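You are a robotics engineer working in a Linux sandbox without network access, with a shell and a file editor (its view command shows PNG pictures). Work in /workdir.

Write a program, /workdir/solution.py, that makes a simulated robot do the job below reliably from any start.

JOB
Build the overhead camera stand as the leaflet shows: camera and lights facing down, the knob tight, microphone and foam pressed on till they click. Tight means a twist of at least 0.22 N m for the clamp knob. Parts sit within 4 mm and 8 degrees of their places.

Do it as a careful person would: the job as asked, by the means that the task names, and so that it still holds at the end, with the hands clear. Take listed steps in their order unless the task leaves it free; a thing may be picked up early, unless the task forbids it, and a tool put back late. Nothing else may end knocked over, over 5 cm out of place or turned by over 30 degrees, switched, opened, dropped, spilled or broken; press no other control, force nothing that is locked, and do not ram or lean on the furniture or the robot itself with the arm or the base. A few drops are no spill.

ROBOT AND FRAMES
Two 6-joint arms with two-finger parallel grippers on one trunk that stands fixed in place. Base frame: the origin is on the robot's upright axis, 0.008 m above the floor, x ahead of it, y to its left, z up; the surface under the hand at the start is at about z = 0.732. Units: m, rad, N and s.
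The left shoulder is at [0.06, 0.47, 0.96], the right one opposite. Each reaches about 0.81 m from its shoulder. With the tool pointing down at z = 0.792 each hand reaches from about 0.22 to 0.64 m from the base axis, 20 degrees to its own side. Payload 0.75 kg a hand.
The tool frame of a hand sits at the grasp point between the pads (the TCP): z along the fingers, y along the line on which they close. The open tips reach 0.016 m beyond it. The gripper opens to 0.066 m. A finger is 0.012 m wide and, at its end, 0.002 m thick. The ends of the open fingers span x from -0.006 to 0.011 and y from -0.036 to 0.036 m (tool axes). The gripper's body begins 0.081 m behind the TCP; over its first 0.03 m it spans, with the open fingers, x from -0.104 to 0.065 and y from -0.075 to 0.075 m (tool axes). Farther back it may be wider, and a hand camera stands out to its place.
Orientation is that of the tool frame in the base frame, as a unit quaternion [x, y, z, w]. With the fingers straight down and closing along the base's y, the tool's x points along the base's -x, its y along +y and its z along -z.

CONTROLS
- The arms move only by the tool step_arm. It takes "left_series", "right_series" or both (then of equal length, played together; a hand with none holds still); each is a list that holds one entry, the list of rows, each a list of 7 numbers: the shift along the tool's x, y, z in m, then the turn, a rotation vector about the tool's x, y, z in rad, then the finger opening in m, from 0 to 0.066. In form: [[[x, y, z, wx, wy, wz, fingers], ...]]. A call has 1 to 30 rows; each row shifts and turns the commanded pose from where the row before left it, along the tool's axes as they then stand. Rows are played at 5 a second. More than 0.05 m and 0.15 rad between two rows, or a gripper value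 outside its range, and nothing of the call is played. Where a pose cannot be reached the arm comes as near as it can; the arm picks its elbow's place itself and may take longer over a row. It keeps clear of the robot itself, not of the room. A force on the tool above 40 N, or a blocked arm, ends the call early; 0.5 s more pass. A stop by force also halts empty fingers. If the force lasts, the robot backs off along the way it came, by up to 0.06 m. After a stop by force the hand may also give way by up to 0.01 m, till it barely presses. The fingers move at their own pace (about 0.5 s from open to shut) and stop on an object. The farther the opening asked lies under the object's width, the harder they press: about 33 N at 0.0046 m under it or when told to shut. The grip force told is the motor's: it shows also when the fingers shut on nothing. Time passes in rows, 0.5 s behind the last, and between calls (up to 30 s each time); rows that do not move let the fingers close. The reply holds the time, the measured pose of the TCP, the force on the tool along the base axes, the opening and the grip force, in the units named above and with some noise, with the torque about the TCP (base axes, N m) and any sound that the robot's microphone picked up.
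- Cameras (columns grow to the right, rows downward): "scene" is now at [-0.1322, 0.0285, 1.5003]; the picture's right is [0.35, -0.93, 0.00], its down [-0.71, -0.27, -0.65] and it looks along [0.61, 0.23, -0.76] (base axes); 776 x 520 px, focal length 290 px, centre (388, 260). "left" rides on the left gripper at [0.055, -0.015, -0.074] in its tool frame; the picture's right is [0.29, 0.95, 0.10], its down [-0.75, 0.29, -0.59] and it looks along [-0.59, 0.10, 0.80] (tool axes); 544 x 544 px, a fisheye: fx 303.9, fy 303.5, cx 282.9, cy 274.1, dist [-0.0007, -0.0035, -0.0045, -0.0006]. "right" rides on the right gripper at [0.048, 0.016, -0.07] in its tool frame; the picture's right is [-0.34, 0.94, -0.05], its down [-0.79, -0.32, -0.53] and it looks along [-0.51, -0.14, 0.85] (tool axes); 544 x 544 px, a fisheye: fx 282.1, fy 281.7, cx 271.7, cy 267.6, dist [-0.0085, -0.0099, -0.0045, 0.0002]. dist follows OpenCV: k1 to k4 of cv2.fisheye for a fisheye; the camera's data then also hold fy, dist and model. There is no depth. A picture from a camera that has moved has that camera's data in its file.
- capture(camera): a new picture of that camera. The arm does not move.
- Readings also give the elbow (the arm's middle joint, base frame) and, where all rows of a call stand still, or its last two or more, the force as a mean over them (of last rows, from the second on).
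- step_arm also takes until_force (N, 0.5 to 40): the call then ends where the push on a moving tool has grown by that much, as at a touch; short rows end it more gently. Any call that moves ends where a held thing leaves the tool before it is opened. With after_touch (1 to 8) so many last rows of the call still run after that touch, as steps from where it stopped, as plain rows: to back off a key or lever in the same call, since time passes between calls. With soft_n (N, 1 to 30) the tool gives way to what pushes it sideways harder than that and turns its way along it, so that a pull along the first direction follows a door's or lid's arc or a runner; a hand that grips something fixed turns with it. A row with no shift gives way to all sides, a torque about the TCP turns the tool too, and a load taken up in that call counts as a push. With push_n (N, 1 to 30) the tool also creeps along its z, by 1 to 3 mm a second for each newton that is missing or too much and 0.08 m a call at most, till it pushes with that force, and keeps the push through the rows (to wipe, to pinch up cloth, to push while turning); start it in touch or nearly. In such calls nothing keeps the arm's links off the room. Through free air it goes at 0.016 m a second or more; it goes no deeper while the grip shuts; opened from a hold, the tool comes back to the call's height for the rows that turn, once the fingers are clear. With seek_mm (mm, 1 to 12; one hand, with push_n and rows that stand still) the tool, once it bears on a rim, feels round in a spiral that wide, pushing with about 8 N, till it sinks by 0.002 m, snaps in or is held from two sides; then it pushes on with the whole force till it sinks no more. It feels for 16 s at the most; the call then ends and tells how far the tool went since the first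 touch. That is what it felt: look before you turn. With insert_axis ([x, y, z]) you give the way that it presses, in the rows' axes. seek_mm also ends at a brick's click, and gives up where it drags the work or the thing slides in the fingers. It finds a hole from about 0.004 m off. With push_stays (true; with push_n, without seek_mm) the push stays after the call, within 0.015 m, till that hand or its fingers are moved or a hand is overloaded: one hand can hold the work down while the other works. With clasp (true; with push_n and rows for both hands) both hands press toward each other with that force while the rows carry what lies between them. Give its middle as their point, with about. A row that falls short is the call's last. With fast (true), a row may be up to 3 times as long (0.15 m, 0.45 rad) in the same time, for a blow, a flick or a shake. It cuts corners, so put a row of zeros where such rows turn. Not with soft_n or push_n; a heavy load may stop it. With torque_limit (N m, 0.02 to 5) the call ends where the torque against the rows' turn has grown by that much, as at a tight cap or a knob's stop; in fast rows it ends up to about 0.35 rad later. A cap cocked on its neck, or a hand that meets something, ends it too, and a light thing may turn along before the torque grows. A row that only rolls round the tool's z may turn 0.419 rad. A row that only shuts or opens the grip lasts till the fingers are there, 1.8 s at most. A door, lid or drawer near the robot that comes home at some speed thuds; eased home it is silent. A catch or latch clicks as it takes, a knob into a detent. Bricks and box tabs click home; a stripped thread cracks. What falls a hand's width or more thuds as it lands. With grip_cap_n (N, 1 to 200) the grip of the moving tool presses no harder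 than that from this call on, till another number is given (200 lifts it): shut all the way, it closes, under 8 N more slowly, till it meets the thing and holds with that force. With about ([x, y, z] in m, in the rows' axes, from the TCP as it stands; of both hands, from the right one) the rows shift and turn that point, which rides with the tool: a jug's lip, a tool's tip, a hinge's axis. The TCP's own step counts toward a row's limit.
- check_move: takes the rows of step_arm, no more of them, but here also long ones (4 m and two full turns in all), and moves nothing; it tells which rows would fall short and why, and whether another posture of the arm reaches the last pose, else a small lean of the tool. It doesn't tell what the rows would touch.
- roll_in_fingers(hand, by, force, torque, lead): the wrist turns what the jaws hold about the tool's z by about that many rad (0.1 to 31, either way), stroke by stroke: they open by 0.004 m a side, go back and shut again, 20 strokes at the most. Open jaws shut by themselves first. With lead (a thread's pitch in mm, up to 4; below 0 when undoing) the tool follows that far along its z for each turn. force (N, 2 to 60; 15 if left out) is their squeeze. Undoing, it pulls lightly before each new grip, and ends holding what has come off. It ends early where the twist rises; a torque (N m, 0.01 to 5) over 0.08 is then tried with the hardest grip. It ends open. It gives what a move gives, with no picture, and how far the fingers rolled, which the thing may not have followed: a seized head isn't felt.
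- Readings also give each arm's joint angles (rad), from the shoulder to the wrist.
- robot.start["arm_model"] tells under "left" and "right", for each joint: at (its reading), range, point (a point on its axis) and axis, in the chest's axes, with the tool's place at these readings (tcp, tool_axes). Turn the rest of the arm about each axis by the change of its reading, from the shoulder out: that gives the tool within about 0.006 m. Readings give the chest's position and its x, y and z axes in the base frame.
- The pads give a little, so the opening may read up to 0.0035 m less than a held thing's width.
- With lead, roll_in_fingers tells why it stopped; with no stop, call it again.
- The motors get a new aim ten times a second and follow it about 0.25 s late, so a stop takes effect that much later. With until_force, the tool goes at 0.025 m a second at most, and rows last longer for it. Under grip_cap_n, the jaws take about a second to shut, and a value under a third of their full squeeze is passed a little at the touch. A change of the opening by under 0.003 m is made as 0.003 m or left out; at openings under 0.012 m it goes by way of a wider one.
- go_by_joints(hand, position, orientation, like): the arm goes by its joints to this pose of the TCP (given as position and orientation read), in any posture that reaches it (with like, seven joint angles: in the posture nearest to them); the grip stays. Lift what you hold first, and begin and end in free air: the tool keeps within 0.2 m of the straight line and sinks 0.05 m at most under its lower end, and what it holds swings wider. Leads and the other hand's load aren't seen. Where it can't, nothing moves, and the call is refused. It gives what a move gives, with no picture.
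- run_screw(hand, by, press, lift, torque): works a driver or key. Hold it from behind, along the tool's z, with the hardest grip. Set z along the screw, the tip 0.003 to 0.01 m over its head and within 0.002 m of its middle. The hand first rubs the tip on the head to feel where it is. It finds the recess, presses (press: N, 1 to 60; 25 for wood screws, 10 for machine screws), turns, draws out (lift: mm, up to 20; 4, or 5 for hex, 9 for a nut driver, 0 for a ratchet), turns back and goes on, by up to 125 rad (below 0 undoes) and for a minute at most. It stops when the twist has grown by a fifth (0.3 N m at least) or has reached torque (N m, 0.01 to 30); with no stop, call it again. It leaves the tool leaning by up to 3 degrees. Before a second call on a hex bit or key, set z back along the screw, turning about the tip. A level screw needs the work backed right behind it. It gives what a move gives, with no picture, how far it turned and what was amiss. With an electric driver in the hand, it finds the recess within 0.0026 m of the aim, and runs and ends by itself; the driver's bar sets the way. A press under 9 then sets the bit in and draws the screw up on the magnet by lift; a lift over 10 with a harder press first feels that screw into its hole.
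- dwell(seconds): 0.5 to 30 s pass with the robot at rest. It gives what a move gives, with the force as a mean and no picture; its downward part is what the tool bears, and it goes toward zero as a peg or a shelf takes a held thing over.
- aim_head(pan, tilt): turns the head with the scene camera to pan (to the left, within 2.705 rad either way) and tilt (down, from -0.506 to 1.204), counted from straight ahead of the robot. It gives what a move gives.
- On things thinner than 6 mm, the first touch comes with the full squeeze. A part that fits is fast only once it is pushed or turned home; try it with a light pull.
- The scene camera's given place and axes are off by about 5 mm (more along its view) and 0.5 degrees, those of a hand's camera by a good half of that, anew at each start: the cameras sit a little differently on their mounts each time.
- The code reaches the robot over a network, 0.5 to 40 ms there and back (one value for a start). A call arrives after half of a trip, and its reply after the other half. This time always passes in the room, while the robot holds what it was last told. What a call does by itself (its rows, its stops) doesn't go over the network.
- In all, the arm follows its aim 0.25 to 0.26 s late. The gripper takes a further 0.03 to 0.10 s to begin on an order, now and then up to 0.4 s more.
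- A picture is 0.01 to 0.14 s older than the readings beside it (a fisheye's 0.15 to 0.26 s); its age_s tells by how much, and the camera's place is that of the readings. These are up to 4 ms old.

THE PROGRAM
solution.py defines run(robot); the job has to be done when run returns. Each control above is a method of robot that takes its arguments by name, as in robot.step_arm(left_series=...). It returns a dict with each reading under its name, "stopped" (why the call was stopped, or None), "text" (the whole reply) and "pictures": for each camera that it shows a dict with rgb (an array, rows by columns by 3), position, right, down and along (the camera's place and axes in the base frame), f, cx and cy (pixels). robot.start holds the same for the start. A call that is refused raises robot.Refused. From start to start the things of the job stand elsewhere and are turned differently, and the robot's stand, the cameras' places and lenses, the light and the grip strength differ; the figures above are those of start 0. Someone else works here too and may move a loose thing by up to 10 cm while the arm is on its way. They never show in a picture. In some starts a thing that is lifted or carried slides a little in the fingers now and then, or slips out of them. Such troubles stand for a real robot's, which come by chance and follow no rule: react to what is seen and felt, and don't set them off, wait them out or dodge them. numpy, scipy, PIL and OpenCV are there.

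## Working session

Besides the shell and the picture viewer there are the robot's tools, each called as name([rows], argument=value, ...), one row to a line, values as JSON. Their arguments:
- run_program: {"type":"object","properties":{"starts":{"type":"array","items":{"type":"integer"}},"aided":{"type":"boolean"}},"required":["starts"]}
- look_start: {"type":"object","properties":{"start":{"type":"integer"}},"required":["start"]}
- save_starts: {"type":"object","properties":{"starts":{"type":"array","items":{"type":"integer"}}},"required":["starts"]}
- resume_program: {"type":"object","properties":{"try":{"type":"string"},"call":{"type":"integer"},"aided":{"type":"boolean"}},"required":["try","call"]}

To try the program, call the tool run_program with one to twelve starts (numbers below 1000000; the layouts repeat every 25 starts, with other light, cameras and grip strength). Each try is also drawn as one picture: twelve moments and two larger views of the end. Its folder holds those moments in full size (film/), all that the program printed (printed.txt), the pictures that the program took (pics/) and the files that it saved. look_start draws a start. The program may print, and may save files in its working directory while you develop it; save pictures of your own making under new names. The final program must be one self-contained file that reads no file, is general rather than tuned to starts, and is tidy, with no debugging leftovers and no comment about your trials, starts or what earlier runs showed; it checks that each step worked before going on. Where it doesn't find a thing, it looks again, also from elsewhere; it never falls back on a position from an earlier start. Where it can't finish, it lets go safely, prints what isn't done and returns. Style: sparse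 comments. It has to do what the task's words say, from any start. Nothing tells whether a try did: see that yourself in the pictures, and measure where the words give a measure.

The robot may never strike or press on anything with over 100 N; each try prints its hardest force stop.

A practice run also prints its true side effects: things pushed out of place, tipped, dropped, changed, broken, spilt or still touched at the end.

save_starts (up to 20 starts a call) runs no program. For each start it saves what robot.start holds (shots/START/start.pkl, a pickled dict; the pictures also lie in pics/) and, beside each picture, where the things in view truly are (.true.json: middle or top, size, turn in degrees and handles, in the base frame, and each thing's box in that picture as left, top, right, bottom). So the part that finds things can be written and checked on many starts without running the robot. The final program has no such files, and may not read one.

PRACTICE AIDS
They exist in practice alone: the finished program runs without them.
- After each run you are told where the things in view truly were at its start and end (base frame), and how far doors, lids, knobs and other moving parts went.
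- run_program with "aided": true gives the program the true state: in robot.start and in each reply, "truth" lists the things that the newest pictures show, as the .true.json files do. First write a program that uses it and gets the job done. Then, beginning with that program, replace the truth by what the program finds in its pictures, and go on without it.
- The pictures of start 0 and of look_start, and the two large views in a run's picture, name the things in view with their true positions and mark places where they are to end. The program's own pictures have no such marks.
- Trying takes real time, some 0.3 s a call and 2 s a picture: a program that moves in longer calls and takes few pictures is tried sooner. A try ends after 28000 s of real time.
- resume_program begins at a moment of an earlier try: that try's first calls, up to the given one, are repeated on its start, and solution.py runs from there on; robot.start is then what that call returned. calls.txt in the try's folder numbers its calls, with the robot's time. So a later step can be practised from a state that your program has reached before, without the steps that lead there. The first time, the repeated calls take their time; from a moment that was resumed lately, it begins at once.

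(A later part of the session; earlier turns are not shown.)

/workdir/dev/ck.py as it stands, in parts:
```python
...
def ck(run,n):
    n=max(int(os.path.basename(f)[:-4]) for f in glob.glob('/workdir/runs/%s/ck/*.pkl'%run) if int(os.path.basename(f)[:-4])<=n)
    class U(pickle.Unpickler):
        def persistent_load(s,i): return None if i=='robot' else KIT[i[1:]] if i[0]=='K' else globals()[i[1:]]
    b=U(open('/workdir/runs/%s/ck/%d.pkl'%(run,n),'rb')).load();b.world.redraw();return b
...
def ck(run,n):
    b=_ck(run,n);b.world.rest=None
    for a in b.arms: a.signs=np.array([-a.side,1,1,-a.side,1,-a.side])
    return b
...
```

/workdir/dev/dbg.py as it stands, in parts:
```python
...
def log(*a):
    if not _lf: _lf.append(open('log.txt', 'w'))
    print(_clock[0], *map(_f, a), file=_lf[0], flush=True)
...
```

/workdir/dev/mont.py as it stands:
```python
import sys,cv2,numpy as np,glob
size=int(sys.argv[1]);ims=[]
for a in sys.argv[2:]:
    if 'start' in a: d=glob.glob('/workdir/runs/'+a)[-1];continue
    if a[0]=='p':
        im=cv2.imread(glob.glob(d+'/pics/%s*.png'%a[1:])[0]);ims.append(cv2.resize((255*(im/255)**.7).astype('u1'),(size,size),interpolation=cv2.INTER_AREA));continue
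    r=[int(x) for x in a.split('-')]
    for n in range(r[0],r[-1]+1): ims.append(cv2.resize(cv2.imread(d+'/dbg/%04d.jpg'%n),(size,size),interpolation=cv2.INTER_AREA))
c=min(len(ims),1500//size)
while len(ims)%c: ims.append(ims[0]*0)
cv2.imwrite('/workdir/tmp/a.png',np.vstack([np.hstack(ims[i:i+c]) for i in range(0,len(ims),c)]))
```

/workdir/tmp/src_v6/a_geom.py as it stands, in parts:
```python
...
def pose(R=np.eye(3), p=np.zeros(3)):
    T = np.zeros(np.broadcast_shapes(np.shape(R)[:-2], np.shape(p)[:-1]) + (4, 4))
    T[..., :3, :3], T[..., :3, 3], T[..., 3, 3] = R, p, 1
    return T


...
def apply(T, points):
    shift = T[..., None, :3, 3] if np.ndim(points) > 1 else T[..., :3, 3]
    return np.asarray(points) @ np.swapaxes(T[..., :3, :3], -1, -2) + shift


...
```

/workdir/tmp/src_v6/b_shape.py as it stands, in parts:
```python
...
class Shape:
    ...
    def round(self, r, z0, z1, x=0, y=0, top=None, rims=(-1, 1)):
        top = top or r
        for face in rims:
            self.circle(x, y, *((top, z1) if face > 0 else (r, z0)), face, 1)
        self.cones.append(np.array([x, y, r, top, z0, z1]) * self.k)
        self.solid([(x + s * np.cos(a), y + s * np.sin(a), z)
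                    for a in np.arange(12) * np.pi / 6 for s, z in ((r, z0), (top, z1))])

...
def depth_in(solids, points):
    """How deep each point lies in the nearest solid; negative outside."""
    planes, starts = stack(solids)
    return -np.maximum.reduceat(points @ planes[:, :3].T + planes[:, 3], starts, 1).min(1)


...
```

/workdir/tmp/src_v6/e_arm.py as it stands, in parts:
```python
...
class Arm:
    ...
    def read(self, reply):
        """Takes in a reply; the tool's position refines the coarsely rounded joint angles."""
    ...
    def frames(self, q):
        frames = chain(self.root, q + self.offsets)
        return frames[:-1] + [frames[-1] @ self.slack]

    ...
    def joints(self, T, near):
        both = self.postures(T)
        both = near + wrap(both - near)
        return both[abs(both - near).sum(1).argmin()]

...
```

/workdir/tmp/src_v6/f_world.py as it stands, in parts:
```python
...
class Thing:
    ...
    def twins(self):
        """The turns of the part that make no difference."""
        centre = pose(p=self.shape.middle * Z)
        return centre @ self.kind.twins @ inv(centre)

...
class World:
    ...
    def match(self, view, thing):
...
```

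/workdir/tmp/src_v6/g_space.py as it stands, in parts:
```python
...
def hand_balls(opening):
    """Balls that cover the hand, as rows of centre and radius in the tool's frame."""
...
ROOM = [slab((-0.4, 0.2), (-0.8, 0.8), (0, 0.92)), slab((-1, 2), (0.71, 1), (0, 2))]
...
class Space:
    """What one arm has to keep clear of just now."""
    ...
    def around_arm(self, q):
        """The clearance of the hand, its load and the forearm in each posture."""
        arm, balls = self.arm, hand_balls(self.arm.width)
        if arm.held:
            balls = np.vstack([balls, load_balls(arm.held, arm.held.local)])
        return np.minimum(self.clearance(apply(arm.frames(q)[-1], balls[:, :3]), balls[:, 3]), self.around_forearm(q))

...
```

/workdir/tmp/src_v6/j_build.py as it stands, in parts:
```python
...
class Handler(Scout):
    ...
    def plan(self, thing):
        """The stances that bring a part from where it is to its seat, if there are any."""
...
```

View /workdir/tmp/a.png

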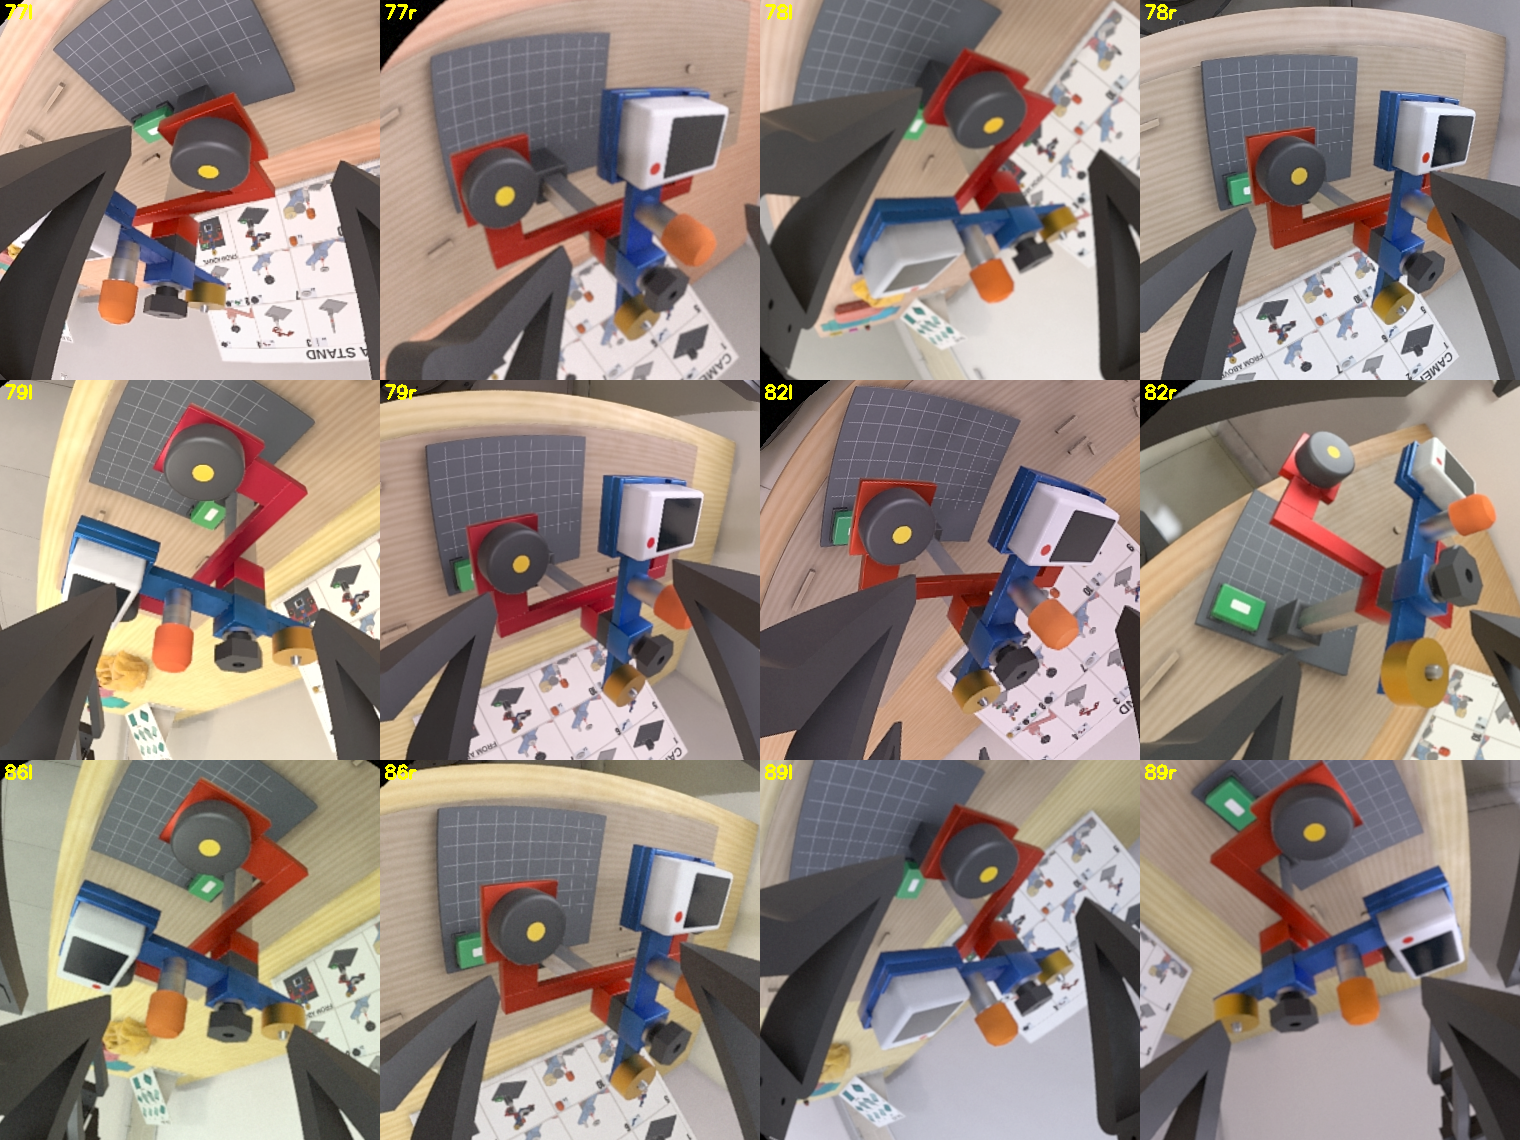

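View /workdir/tmp/b.png

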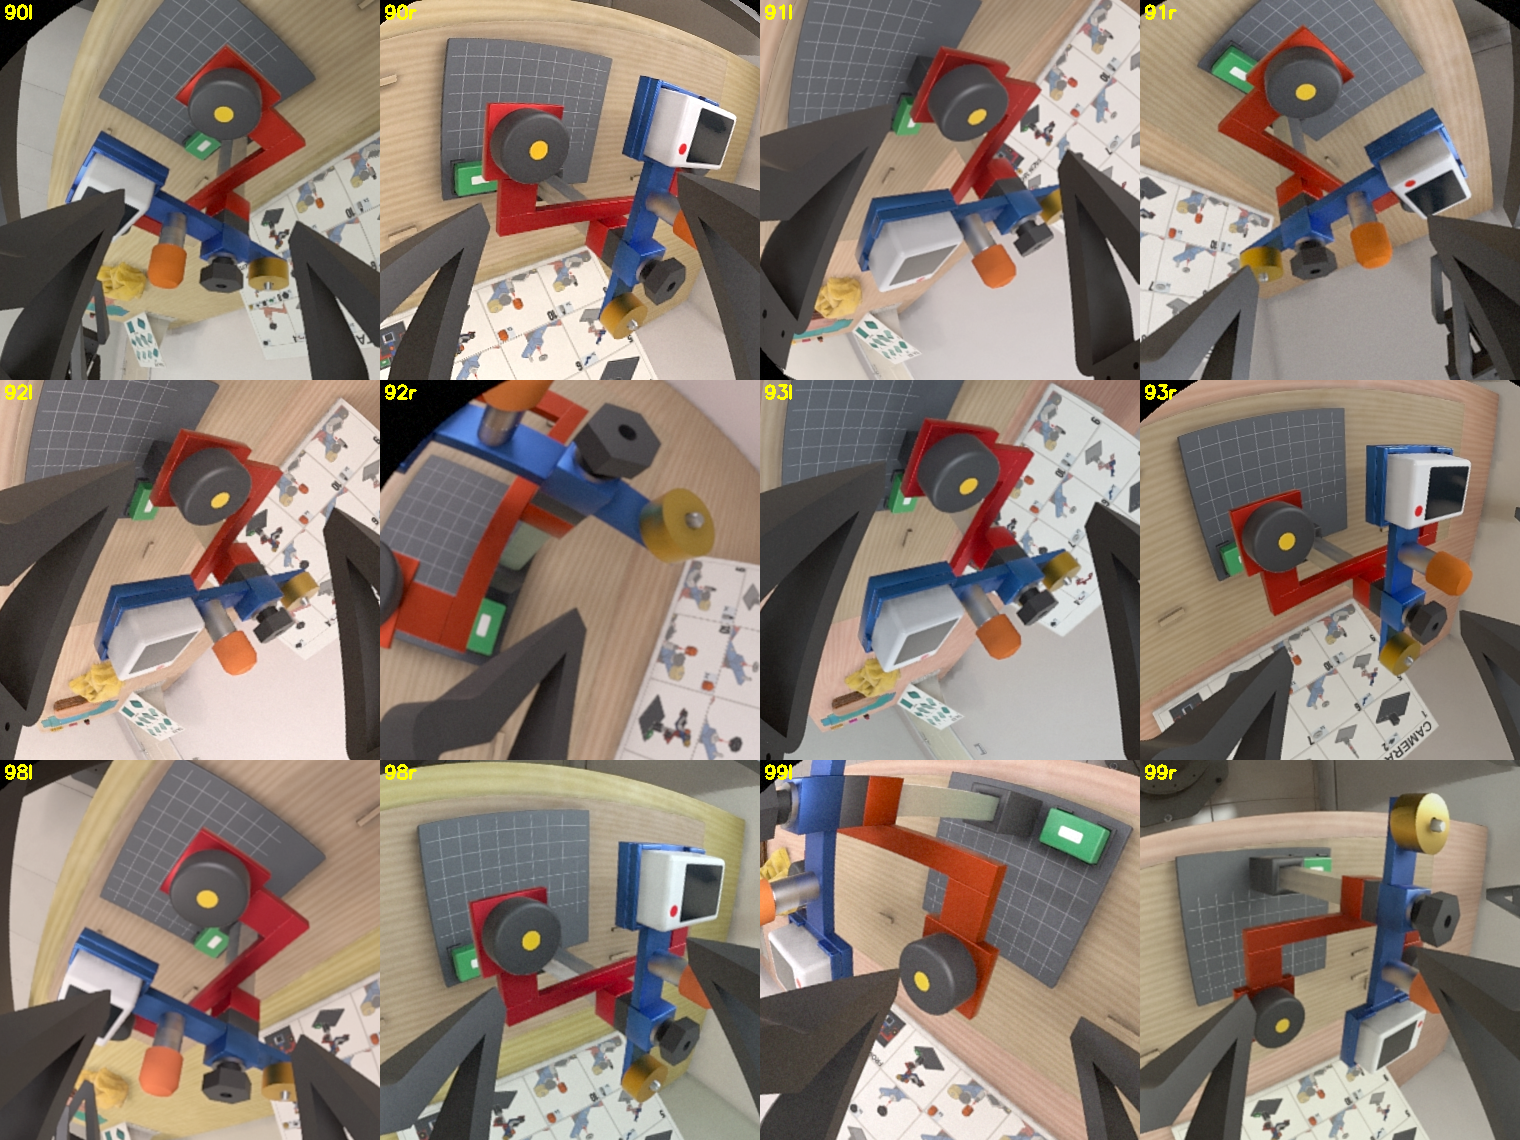

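```bash
cd /workdir && for s in 78 89 90 92 98; do echo "== $s"; grep "twists" runs/031_start$s/log.txt | tail -4 | cut -c1-190; done; cat dev/lg.sh; echo; W=150 dev/lg.sh 031_start77 370 512 'lead|=====|TROUBLE|recognise.* ok|BAD' | head -70
```

```text
== 78
864    twists 0.09382 (0 0 0 -1 -1 -3) F [-5.9 -7.5 1.5]
880    twists 0.09369 (0 0 -1 0 4 1) F [-4.9 -7.1 2.0]
897    twists 0.09446 (0 1 0 4 21 28) F [-2.5 -5.6 -0.2]
909    twists 0.09487 (0 53) F [5.5 1.6 2.2]
== 89
694    twists 0.08946 (0 -2 0 -4 0 1 0 3) F [-6.1 3.3 -0.9]
714    twists 0.08967 (0 2 0 -4 -4 5 3 1) F [-6.5 3.1 -0.2]
732    twists 0.09255 (0 0 0 0 -1 2 21 27 37) F [-5.8 3.1 0.7]
744    twists 0.0929 (0 49) F [4.9 -8.3 1.9]
== 90
748    twists 0.09425 (0 3 -1 0 1 0 2) F [-5.6 4.5 -3.1]
767    twists 0.09425 (0 0 -2 0 0 1 -1) F [-4.8 2.6 -0.2]
786    twists 0.09454 (0 1 3 -1 -2 3 19) F [-5.3 4.4 0.7]
800    twists 0.09459 (0 54) F [4.2 -6.6 3.1]
== 92
893    twists 0.0971 (0 0 -4 -2 -1 5) F [-6.1 2.3 0.1]
907    twists 0.09532 (0 -2 -4 -1 1 1) F [-7.0 3.0 -0.3]
921    twists 0.0971 (0 1 -2 -1 6 19) F [-4.8 2.1 1.5]
933    twists 0.09731 (0 41) F [5.6 -6.9 -0.3]
== 98
773    twists 0.09678 (0 -2 -2 0 -1 -3 5) F [-5.1 1.8 0.0]
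790    twists 0.09649 (0 3 -1 -3 0 0 -3) F [-6.2 3.4 1.4]
806    twists 0.09753 (0 3 1 -3 1 2 6) F [-4.5 2.5 1.2]
823    twists 0.09819 (0 31 36 39 40) F [3.6 -6.2 0.4]
#!/bin/bash
# lg.sh run from to [grep]
awk -v a=$2 -v b=$3 '$1>=a && $1<=b' /workdir/runs/$1/log.txt | grep -E "${4:-.}" | sed 's/  */ /g' | cut -c1-${W:-170}

371 see 250 r microphone recognise foot 0 BAD 0.46 n106 s0 
371 see 251 r boom recognise foot -2 BAD 0.09 n483 s0 
371 lead [0.287 -0.033 0.766] ((0.23 boom))
375 see 255 r boom recognise foot 0 ok 0.60 n253 s0 
375 see 256 r microphone recognise foot 9 BAD 0.52 n127 s0 
379 see 261 r microphone recognise foot 7 BAD 0.39 n38 s0 
379 see 262 r boom recognise foot -6 BAD 0.40 n341 s0 [0.6 0.5 2.8 -28.2 45.2 1.3]
379 see 267 r boom recognise foot 1 ok 0.60 n527 s0 
379 see 268 r microphone recognise foot 7 BAD 0.39 n38 s0 
383 see 272 r microphone recognise foot 5 BAD 0.39 n73 s0 
383 see 273 r boom recognise foot 1 BAD 0.53 n497 s0 [0.0 0.2 -0.3 1.4 20.0 0.9]
383 see 277 r boom recognise foot 1 BAD 0.54 n493 s0 
383 see 278 r microphone recognise foot 1 BAD 0.40 n76 s0 
387 lead [0.375 -0.092 0.768] ((0.7 boom))
391 see 282 r boom recognise foot 1 BAD 0.54 n493 s0 
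391 see 283 r microphone recognise foot 12 ok 0.65 n130 s0 
391 see 284 r boom recognise foot 1 BAD 0.55 n493 s0 
391 lead [0.507 -0.194 0.766] ((0.42 None))
395 see 290 r boom recognise foot 10 BAD 0.08 n179 s0 
395 lead [0.486 0.075 0.766] ((0.42 None))
401 see 293 l boom recognise foot -2 BAD 0.08 n271 s0 
401 lead [0.465 0.344 0.766] ((0.42 None))
405 see 297 l boom recognise foot 3 BAD 0.09 n279 s0 
405 lead [0.386 0.105 0.776] ((0.34 None))
409 see 300 l boom recognise foot -2 BAD 0.15 n396 s0 
409 lead [0.375 0.005 0.776] ((0.34 None))
413 see 303 l boom recognise foot 7 BAD 0.32 n252 s0 
413 lead [0.444 -0.003 0.776] ((0.34 None))
419 see 308 r first light track BAD 0.21 n31 s1 [-0.7 0.1 0.1 0.5 1.9 0.3]
419 see 309 r boom recognise foot 0 BAD 0.54 n504 s0 
419 see 310 r boom recognise foot 10 BAD 0.11 n489 s0 
419 lead [0.452 -0.087 0.766] ((0.29 boom))
423 see 316 r boom recognise foot 1 BAD 0.51 n526 s0 
423 see 317 r boom recognise foot 5 BAD 0.30 n465 s0 
423 lead [0.636 -0.054 0.766] ((0.3 None))
427 see 320 r boom recognise foot 6 BAD 0.08 n353 s0 
427 lead [0.657 -0.313 0.766] ((0.3 None))
431 see 322 r boom recognise foot -3 BAD 0.07 n244 s0 
431 lead [0.367 -0.336 0.766] ((0.3 None))
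435 see 324 r microphone track BAD 0.37 n118 s1 [-0.6 -0.5 0.1 7.8 7.7 -0.2]
435 see 325 r boom recognise foot 12 BAD 0.08 n210 s0 
435 lead [0.293 -0.165 0.766] ((0.28 boom))
439 see 328 r microphone recognise foot 2 ok 0.57 n57 s0 
439 see 329 r boom recognise foot 8 BAD 0.11 n318 s0 
439 lead [0.287 -0.033 0.766] ((0.23 boom))
443 see 333 r boom recognise foot -4 ok 0.59 n253 s0 
447 see 338 r boom recognise foot 0 ok 0.60 n527 s0 [-0.4 0.1 -20.0 1.8 -3056.4 32.4]
464 see 347 r boom rival BAD 0.56 n352 s0 [0.0 0.0 -0.0 -3.2 5.1 -0.6]
468 see 349 r boom rival BAD 0.55 n352 s0 [0.1 -0.1 -0.1 -2.3 0.0 -0.7]
475 see 354 r boom rival BAD 0.56 n352 s0 [-0.1 -0.0 -0.3 0.0 -0.1 0.3]
485 see 364 r boom rival BAD 0.57 n352 s0 [0.0 0.0 -0.1 2.1 5.8 0.8]
488 see 369 r boom rival BAD 0.57 n351 s0 [0.0 -0.0 0.0 0.2 2.0 0.3]
497 see 379 r boom rival BAD 0.56 n351 s0 [0.1 0.0 0.0 0.6 2.1 0.7]
503 see 383 r boom rival BAD 0.55 n342 s0 [-0.0 0.0 -0.0 -0.2 -2.2 0.1]
503 see 385 r post track BAD 0.32 n16 s1 [-0.1 0.2 0.0 -1.1 -0.9 1.1]
503 see 387 r spacer track BAD 0.42 n16 s0 [0.1 0.0 0.0 0.0 0.6 -0.1]
508 see 389 r post track BAD 0.33 n63 s2 [0.5 0.5 -0.0 -3.8 3.1 0.0]
508 see 393 r boom rival BAD 0.61 n494 s0 [0.1 -0.1 -0.5 29.0 3.1 -10.4]
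509 ===== washer t 733 cpu 120
```

```bash
cd /workdir && python3 dev/mont.py 375 031_start77 250 256 255 262 273 283 333 338
```

```text
(no output)
```

View /workdir/tmp/a.png

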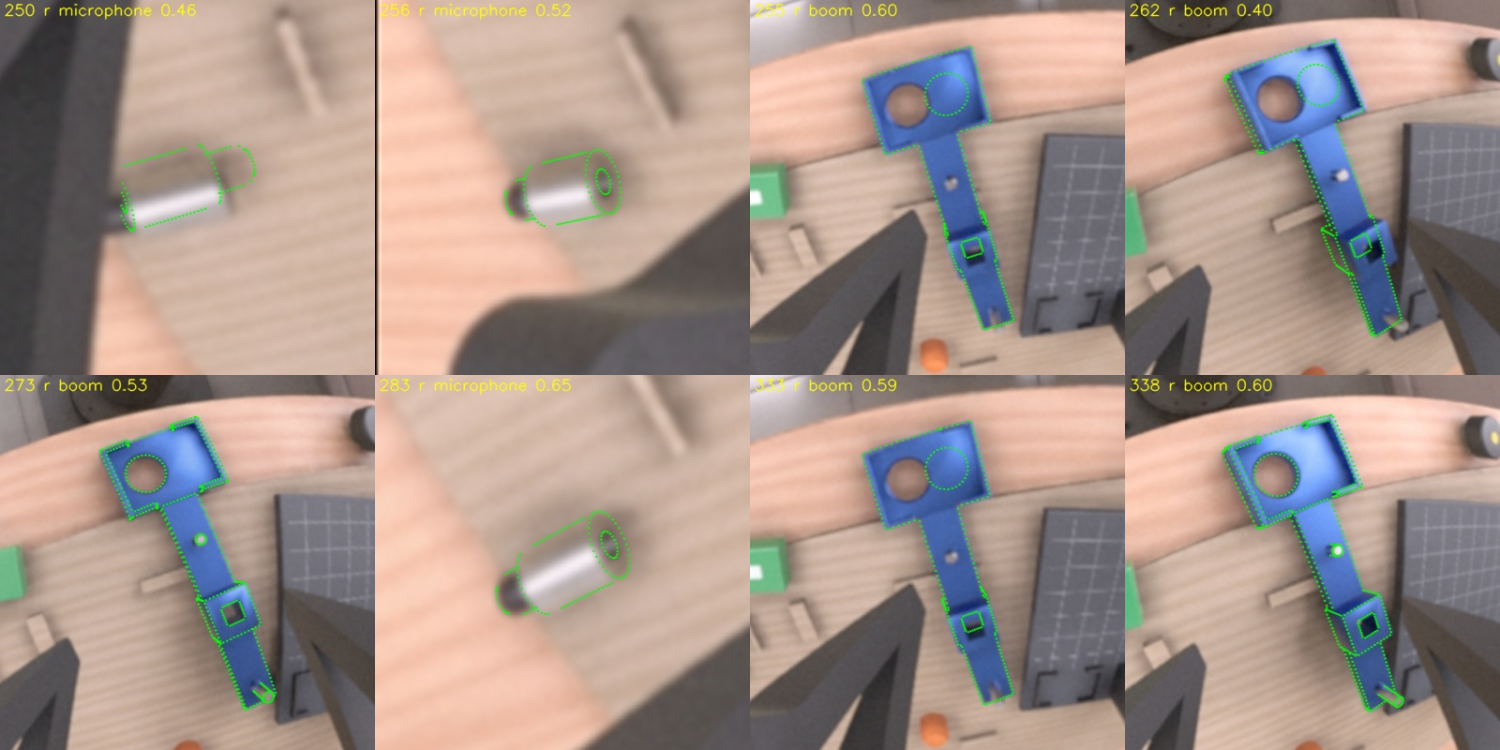

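```bash
cd /workdir && cat > dev/an43.py <<'E'
import re,glob,sys,collections,numpy as np
D=collections.defaultdict(list)
for f in glob.glob('/workdir/runs/%s/log.txt'%sys.argv[1]):
    for l in open(f):
        m=re.match(r'(\d+) +see (\d+) (\w) (.*?) (recognise foot (\S+)|dispute (\S+)) (ok|BAD) (\S+) n(\d+) s\d+ *(\[.*\])?',l)
        if m: D[m[4],m[5][:4]].append((f.split('/')[3],int(m[2]),m[8]=='ok',float(m[9]),int(m[10]),m[11],m[7]))
for (k,t),v in sorted(D.items()):
    if t=='reco':
        ex=[x for x in v if x[5]]
        print(k,'examine n',len(ex),'scores',np.percentile([x[3] for x in ex if x[2]] or [0],[0,10,50]).round(2),'count',np.median([x[4] for x in ex] or [0]),'BAD',[(x[0][-2:],x[1],x[3],x[4]) for x in ex if not x[2]])
    else: print('    disputes',[(x[0][-2:],x[1],x[3],x[6]) for x in v if float(x[6])>.4])
E
python3 dev/an43.py '031*'
```

```text
base examine n 0 scores [0. 0. 0.] count 0.0 BAD []
    disputes [('78', 542, 0.71, '3.08')]
battery examine n 23 scores [0.68 0.7  0.8 ] count 168.0 BAD [('98', 510, 0.11, 132)]
    disputes []
boom examine n 23 scores [0.57 0.6  0.66] count 509.0 BAD [('77', 194, 0.54, 493), ('77', 262, 0.4, 341), ('77', 273, 0.53, 497)]
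    disputes [('90', 600, 0.67, '3.12'), ('92', 610, 0.55, '3.13'), ('99', 499, 0.64, '3.13')]
camera examine n 17 scores [0.68 0.76 0.85] count 235.0 BAD []
    disputes []
first light examine n 13 scores [0.63 0.71 0.85] count 123.0 BAD []
    disputes []
foam examine n 14 scores [0.71 0.73 0.78] count 73.0 BAD []
    disputes []
knob examine n 12 scores [0.74 0.74 0.8 ] count 138.0 BAD []
    disputes []
microphone examine n 18 scores [0.58 0.6  0.68] count 111.0 BAD [('90', 927, 0.55, 133), ('89', 959, 0.48, 116)]
    disputes []
post examine n 19 scores [0.68 0.7  0.74] count 225.0 BAD []
    disputes []
second light examine n 15 scores [0.73 0.76 0.88] count 122.0 BAD [('93', 663, 0.08, 105)]
    disputes []
spacer examine n 13 scores [0.63 0.67 0.78] count 151.0 BAD []
    disputes []
washer examine n 13 scores [0.64 0.75 0.82] count 82.0 BAD []
    disputes []
weight examine n 18 scores [0.7  0.76 0.8 ] count 117.5 BAD [('89', 512, 0.4, 124), ('89', 542, 0.27, 126)]
    disputes []
yoke examine n 14 scores [0.67 0.68 0.74] count 405.5 BAD []
```

```bash
cd /workdir && W=230 dev/lg.sh 031_start98 832 1015 'plan|=====|TROUBLE|battery (rec|dis|riv)|battery track BAD'; echo; W=230 dev/lg.sh 031_start89 844 964 'plan|=====|TROUBLE|weight (rec|dis|riv)|weight track BAD'; echo;  W=200 dev/lg.sh 031_start89 1255 1322 'plan|=====|TROUBLE|press|misfit|entered| h -?[0-9]|EVENT'
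```

```text
832 ===== battery t 1170 cpu 79
838 see 503 r battery recognise foot 7 ok 0.81 n168 s0 [-0.7 0.3 1.0 11.1 28.0 3140.6]
842 see 507 r battery dispute 0.00 ok 0.81 n204 s0 [-0.1 -0.2 0.3 -3.3 -0.4 -3139.9]
842 plan battery ((right [0.521 -0.321 0.738] lean 45 w 31 4.3) (right [0.445 -0.056 0.753] lean 45 w 31 4.8))
848 see 508 r battery track BAD 0.03 n168 s3 [2.0 0.3 2.1 7.1 -0.7 -7.3]
848 TROUBLE the battery isn't where it was
850 ===== battery t 1198 cpu 82
855 see 510 r battery recognise foot -2 BAD 0.11 n132 s0 [19.2 20.3 0.4 1249.1 1179.1 1003.2]
855 see 512 r battery recognise foot 7 ok 0.71 n117 s0 
859 see 515 r battery recognise foot 7 ok 0.79 n168 s0 [-0.1 -0.7 0.1 -11.3 -4.3 -11.1]
863 see 519 r battery dispute 0.01 ok 0.75 n168 s0 [-0.1 0.1 0.3 6.6 1.6 1.9]
863 plan battery ((right [0.524 -0.244 0.738] lean 52 w 31 3.6) (right [0.445 -0.056 0.753] lean 53 w 31 4.8))
876 see 523 r battery rival ok 0.93 n48 s0 [-0.5 0.3 -7.6 1.5 350.6 -10.1]
876 in hand vs plan [-3.8 -0.1 -6.6 6.0 352.0 -0.9]
876 plan battery ()
889 ===== battery t 1261 cpu 90
894 see 528 r battery recognise foot 8 ok 0.72 n120 s0 [-1.2 0.4 14.9 -7.0 -3140.2 -21.1]
898 see 532 r battery dispute 0.01 ok 0.74 n120 s0 [0.9 -0.7 -0.1 8.1 1.7 -11.7]
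898 plan battery ((right [0.405 -0.208 0.763] lean 8 w 31 0.1) (right [0.513 -0.131 0.764] lean 8 w 31 0.1) (right [0.513 -0.131 0.764] lean 30 w 31 0.9) (right [0.445 -0.055 0.753] lean 60 w 31 4.7))
906 see 534 r battery track BAD 0.42 n168 s0 [-0.2 0.1 -0.0 -2.3 3.8 -1.3]
912 see 535 r battery track BAD 0.40 n157 s0 [0.4 0.4 -0.1 3.2 -0.2 -4.0]
912 see 536 r battery rival BAD 0.45 n104 s0 [4.4 1.9 -11.1 -1.0 -1093.4 -12.1]
912 in hand vs plan [0.4 -0.4 0.2 0.2 -1.1 -0.0]
912 plan battery ((right [0.513 -0.131 0.764] lean 7 w 31 0.1) (right [0.513 -0.131 0.764] lean 30 w 31 0.9) (right [0.445 -0.055 0.753] lean 60 w 31 4.7))
917 see 537 r battery track BAD 0.36 n158 s0 [0.3 0.3 -0.1 8.7 -3.8 -4.3]
917 see 538 r battery rival BAD 0.50 n60 s0 [3.6 -0.0 -14.6 -13.0 -738.3 13.7]
924 ===== battery t 1311 cpu 95
929 see 545 r battery recognise foot 7 ok 0.70 n143 s0 [0.2 -0.4 -0.9 3133.3 11.7 15.6]
933 see 549 r battery dispute 0.04 ok 0.84 n126 s0 [1.7 1.0 -2.2 16.6 30.9 14.8]
933 plan battery ((right [0.509 -0.149 0.763] lean 7 w 31 0.2) (right [0.420 -0.162 0.764] lean 8 w 31 1.1) (right [0.420 -0.162 0.764] lean 30 w 31 1) (right [0.446 -0.056 0.753] lean 60 w 31 4.7))
950 in hand vs plan [0.8 0.0 -0.6 -0.9 6.1 9.1]
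950 plan battery ((right [0.420 -0.162 0.764] lean 7 w 31 0.9) (right [0.420 -0.162 0.764] lean 30 w 31 1) (right [0.446 -0.056 0.753] lean 60 w 31 4.7))
962 ===== battery t 1366 cpu 103
967 see 559 r battery recognise foot 6 ok 0.68 n180 s0 [-0.4 -0.2 -0.6 -8.7 10.5 -16.1]
971 see 565 r battery dispute 0.00 ok 0.83 n168 s0 [0.1 -0.0 0.1 -1.0 1.3 0.3]
971 plan battery ((right [0.423 -0.162 0.763] lean 30 w 31 1) (right [0.446 -0.056 0.753] lean 60 w 31 4.7))
985 in hand vs plan [-0.6 0.1 0.7 3.4 17.1 -6.8]
985 plan battery ((right [0.446 -0.056 0.753] lean 59 w 31 5.1))
1015 ===== weight t 1433 cpu 108

844 ===== weight t 1216 cpu 77
851 see 512 l weight recognise foot 1 BAD 0.40 n124 s0 [0.2 0.8 3.4 -1.7 -27.9 -52.7]
859 see 518 l weight recognise foot 8 ok 0.82 n120 s0 
863 see 521 l weight recognise foot 3 ok 0.80 n125 s0 [0.9 0.1 4.1 -2.0 -7.4 -144.9]
867 see 524 l weight dispute 0.10 ok 0.69 n124 s0 [0.2 -0.2 -0.4 5.4 -4.6 165.6]
867 plan weight ((left [0.277 0.122 0.750] lean 29 w 37 2.7) (left [0.528 0.087 0.958] lean 30 w 37 1.9))
868 TROUBLE no free way for the left arm
870 ===== weight t 1291 cpu 114
875 see 527 l weight recognise foot -0 ok 0.81 n125 s0 [-0.1 0.5 0.9 7.3 9.7 1.7]
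879 see 531 l weight dispute 0.00 ok 0.83 n120 s0 [0.1 0.2 0.6 -2.4 0.9 0.2]
879 plan weight ((left [0.277 0.121 0.748] lean 22 w 37 3.6) (left [0.528 0.086 0.958] lean 23 w 37 1.6))
880 TROUBLE no free way for the left arm
882 ===== weight t 1326 cpu 134
887 see 534 l weight recognise foot -0 ok 0.79 n125 s0 [-0.1 -0.4 -0.8 0.1 1.8 -0.2]
891 see 538 l weight dispute 0.04 ok 0.84 n120 s0 [0.0 0.1 0.5 -0.6 0.8 299.2]
891 plan weight ((left [0.277 0.121 0.748] lean 45 w 37 6) (left [0.528 0.086 0.958] lean 44 w 37 2.2))
897 see 539 l weight track BAD 0.36 n120 s1 [0.2 -0.8 -1.5 -1.9 -5.3 0.0]
897 TROUBLE the weight isn't where it was
899 ===== weight t 1359 cpu 141
904 see 542 l weight recognise foot -5 BAD 0.27 n126 s0 [2.3 -4.7 -6.7 1050.5 1507.5 -565.8]
913 see 547 l weight recognise foot 8 ok 0.83 n119 s0 
917 see 550 l weight recognise foot 1 ok 0.70 n124 s0 [1.2 1.8 6.6 -5.6 -14.2 249.4]
921 see 553 l weight dispute 0.13 ok 0.71 n124 s0 [0.1 -0.2 -0.3 2.5 -2.5 -131.2]
921 plan weight ((left [0.277 0.122 0.750] lean 44 w 37 5.3) (left [0.528 0.087 0.958] lean 44 w 37 2.3))
935 in hand vs plan [-0.4 -1.2 -0.4 -3.1 5.7 4.9]
935 plan weight ((left [0.528 0.087 0.975] lean 45 w 37 2.3))
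964 ===== camera t 1491 cpu 186

1262 r h 9.0 [0.9 -1.8 -0.9 -4.7 0.6 0.2] F [0.5 0.5 2.4] w 16.0 
1263 r h 6.1 [0.4 -0.1 -1.6 -1.9 4.4 3.4] F [5.7 6.3 0.1] w 16.0 
1264 r h 4.1 [0.4 -0.4 -3.0 -3.5 6.1 -1.3] F [-3.8 -3.1 -0.1] w 16.0 
1265 r h 1.6 [-0.1 -0.8 -1.4 -4.3 4.2 1.8] F [0.9 0.2 1.3] w 16.0 
1267 entered 0.2 3.1 0.4
1268 r h 1.0 [-0.1 -0.8 -0.4 -6.1 0.5 0.5] F [2.2 0.9 5.0] w 16.0 
1269 r h -1.6 [-0.5 -1.8 -2.9 -12.3 -0.4 4.7] F [2.7 1.6 7.7] w 16.0 
1270 r press 6 [1.3 0.9 9.1] F [-0.9 -0.1 11.4] w 16.0 
1271 r press 10 [0.6 -0.0 4.8] F [-1.0 0.6 12.2] w 16.0 
1272 r press 14 [3.1 -2.2 24.1] F [-2.3 -0.6 14.4] w 16.0 
1273 r press 18 [4.7 -3.1 45.1] F [-0.2 3.0 17.4] w 16.0 
1273 TROUBLE the microphone gives way without a click
1290 misfit microphone 0.1 1.4 0.2
1290 misfit microphone 0.1 1.4 0.2
1290 ===== microphone t 2017 cpu 312
1290 plan microphone ((left [0.428 0.074 0.959] lean 8 w 18 0.1) (left [0.428 0.074 0.957] lean 8 w 18 0.2))
1290 misfit microphone 0.1 1.4 0.2
1304 l press 6 [1.1 -0.2 10.9] F [1.2 -1.4 8.3] w 16.2 
1305 l press 10 [2.0 -0.1 14.0] F [-0.9 1.4 11.9] w 16.2 
1306 l press 14 [2.7 -0.3 18.4] F [-0.1 1.5 14.6] w 16.2 
1307 l press 18 [3.4 -0.5 20.5] F [-0.4 1.4 17.0] w 16.2 
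1308 EVENT snap None
1308 l press 22 [3.4 -1.5 20.4] F [4.1 -4.3 22.7] w 16.2 snap
1322 misfit microphone 0.2 -0.1 1.1
1322 misfit microphone 0.2 -0.1 1.1
1322 ===== foam t 2067 cpu 314
```

```bash
cd /workdir && python3 dev/mont.py 300 031_start98 523 534 535 536 537 && cp tmp/a.png tmp/b.png && python3 dev/mont.py 300 031_start89 512 539 542 550 959 && python3 -c "
import cv2,numpy as np
cv2.imwrite('tmp/a.png',np.vstack([cv2.imread('tmp/b.png'),cv2.imread('tmp/a.png')]))"
cat > dev/an44.py <<'E'
exec(open('/workdir/dev/ck.py').read())
run='031_start89'
b=ck(run,870);t=b.things['weight'];w=b.world;t.tried=[]
a=b.arms[0];print(a.q,a.width)
P=b.plan(t);s=P[0];print(s.opening,s.hover,s.cost)
T=t.pose@t.twins[s.twin]@s.grasp.T;sp=Space(w,a)
def who(q):
    balls=hand_balls(a.width);c=apply(a.frames(q)[-1],balls[:,:3]);out=[]
    for n,sol in [(x.name,x.solids) for x in w.things if x.known]+[('room',ROOM)]:
        d=-depth_in(sol,c)-balls[:,3]
        if d.min()<.012: out.append((n,round(d.min()*1000,1),(balls[d.argmin()]*1000).round().tolist()))
    return out
for back in (0,s.hover,2.2*s.hover,.07,.1,.15):
    q=a.joints(T@pose(p=-back*Z),s.q);print(back,q,sp.around_arm(q),who(q))
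print(who(a.q))
E
python3 dev/an44.py
```

```text
[-0.36  0.35  2.32 -1.43  1.   -0.87] 0.0507
0.05097859338505566 0.022 2.6777802
0 [-1.04  0.81  1.35  0.06  1.48 -2.91] 0.0011867468105160115 [('board', np.float64(1.2), [8.0, -27.0, 16.0, 0.0]), ('base', np.float64(5.6), [12.0, -35.0, -2.0, 1.0]), ('boom', np.float64(10.1), [0.0, 0.0, -200.0, 38.0]), ('weight', np.float64(6.9), [4.0, -26.0, 16.0, 0.0]), ('room', np.float64(11.0), [-10.0, 63.0, -95.0, 20.0])]
0.022 [-1.04  0.81  1.29  0.05  1.55 -2.91] 0.007603750753388185 [('base', np.float64(11.6), [9.0, -29.0, 11.0, 1.0]), ('boom', np.float64(7.6), [0.0, 0.0, -200.0, 38.0]), ('weight', np.float64(10.5), [8.0, -26.0, 16.0, 0.0])]
0.0484 [-1.04  0.81  1.2   0.05  1.64 -2.91] 0.004642250283845163 [('boom', np.float64(4.6), [0.0, 0.0, -200.0, 38.0])]
0.07 [-1.05  0.82  1.11  0.05  1.72 -2.9 ] 0.0048386286182497025 [('boom', np.float64(4.8), [-10.0, -42.0, -95.0, 20.0])]
0.1 [-1.05  0.85  0.97  0.05  1.84 -2.9 ] -0.02087904672554895 [('yoke', np.float64(6.6), [10.0, -63.0, -95.0, 20.0]), ('boom', np.float64(-20.9), [-10.0, -63.0, -95.0, 20.0])]
0.15 [-1.06  0.96  0.61  0.06  2.08 -2.88] -0.0076701253252879215 [('boom', np.float64(-7.7), [2.0, -39.0, -66.0, 15.0])]
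[]
```

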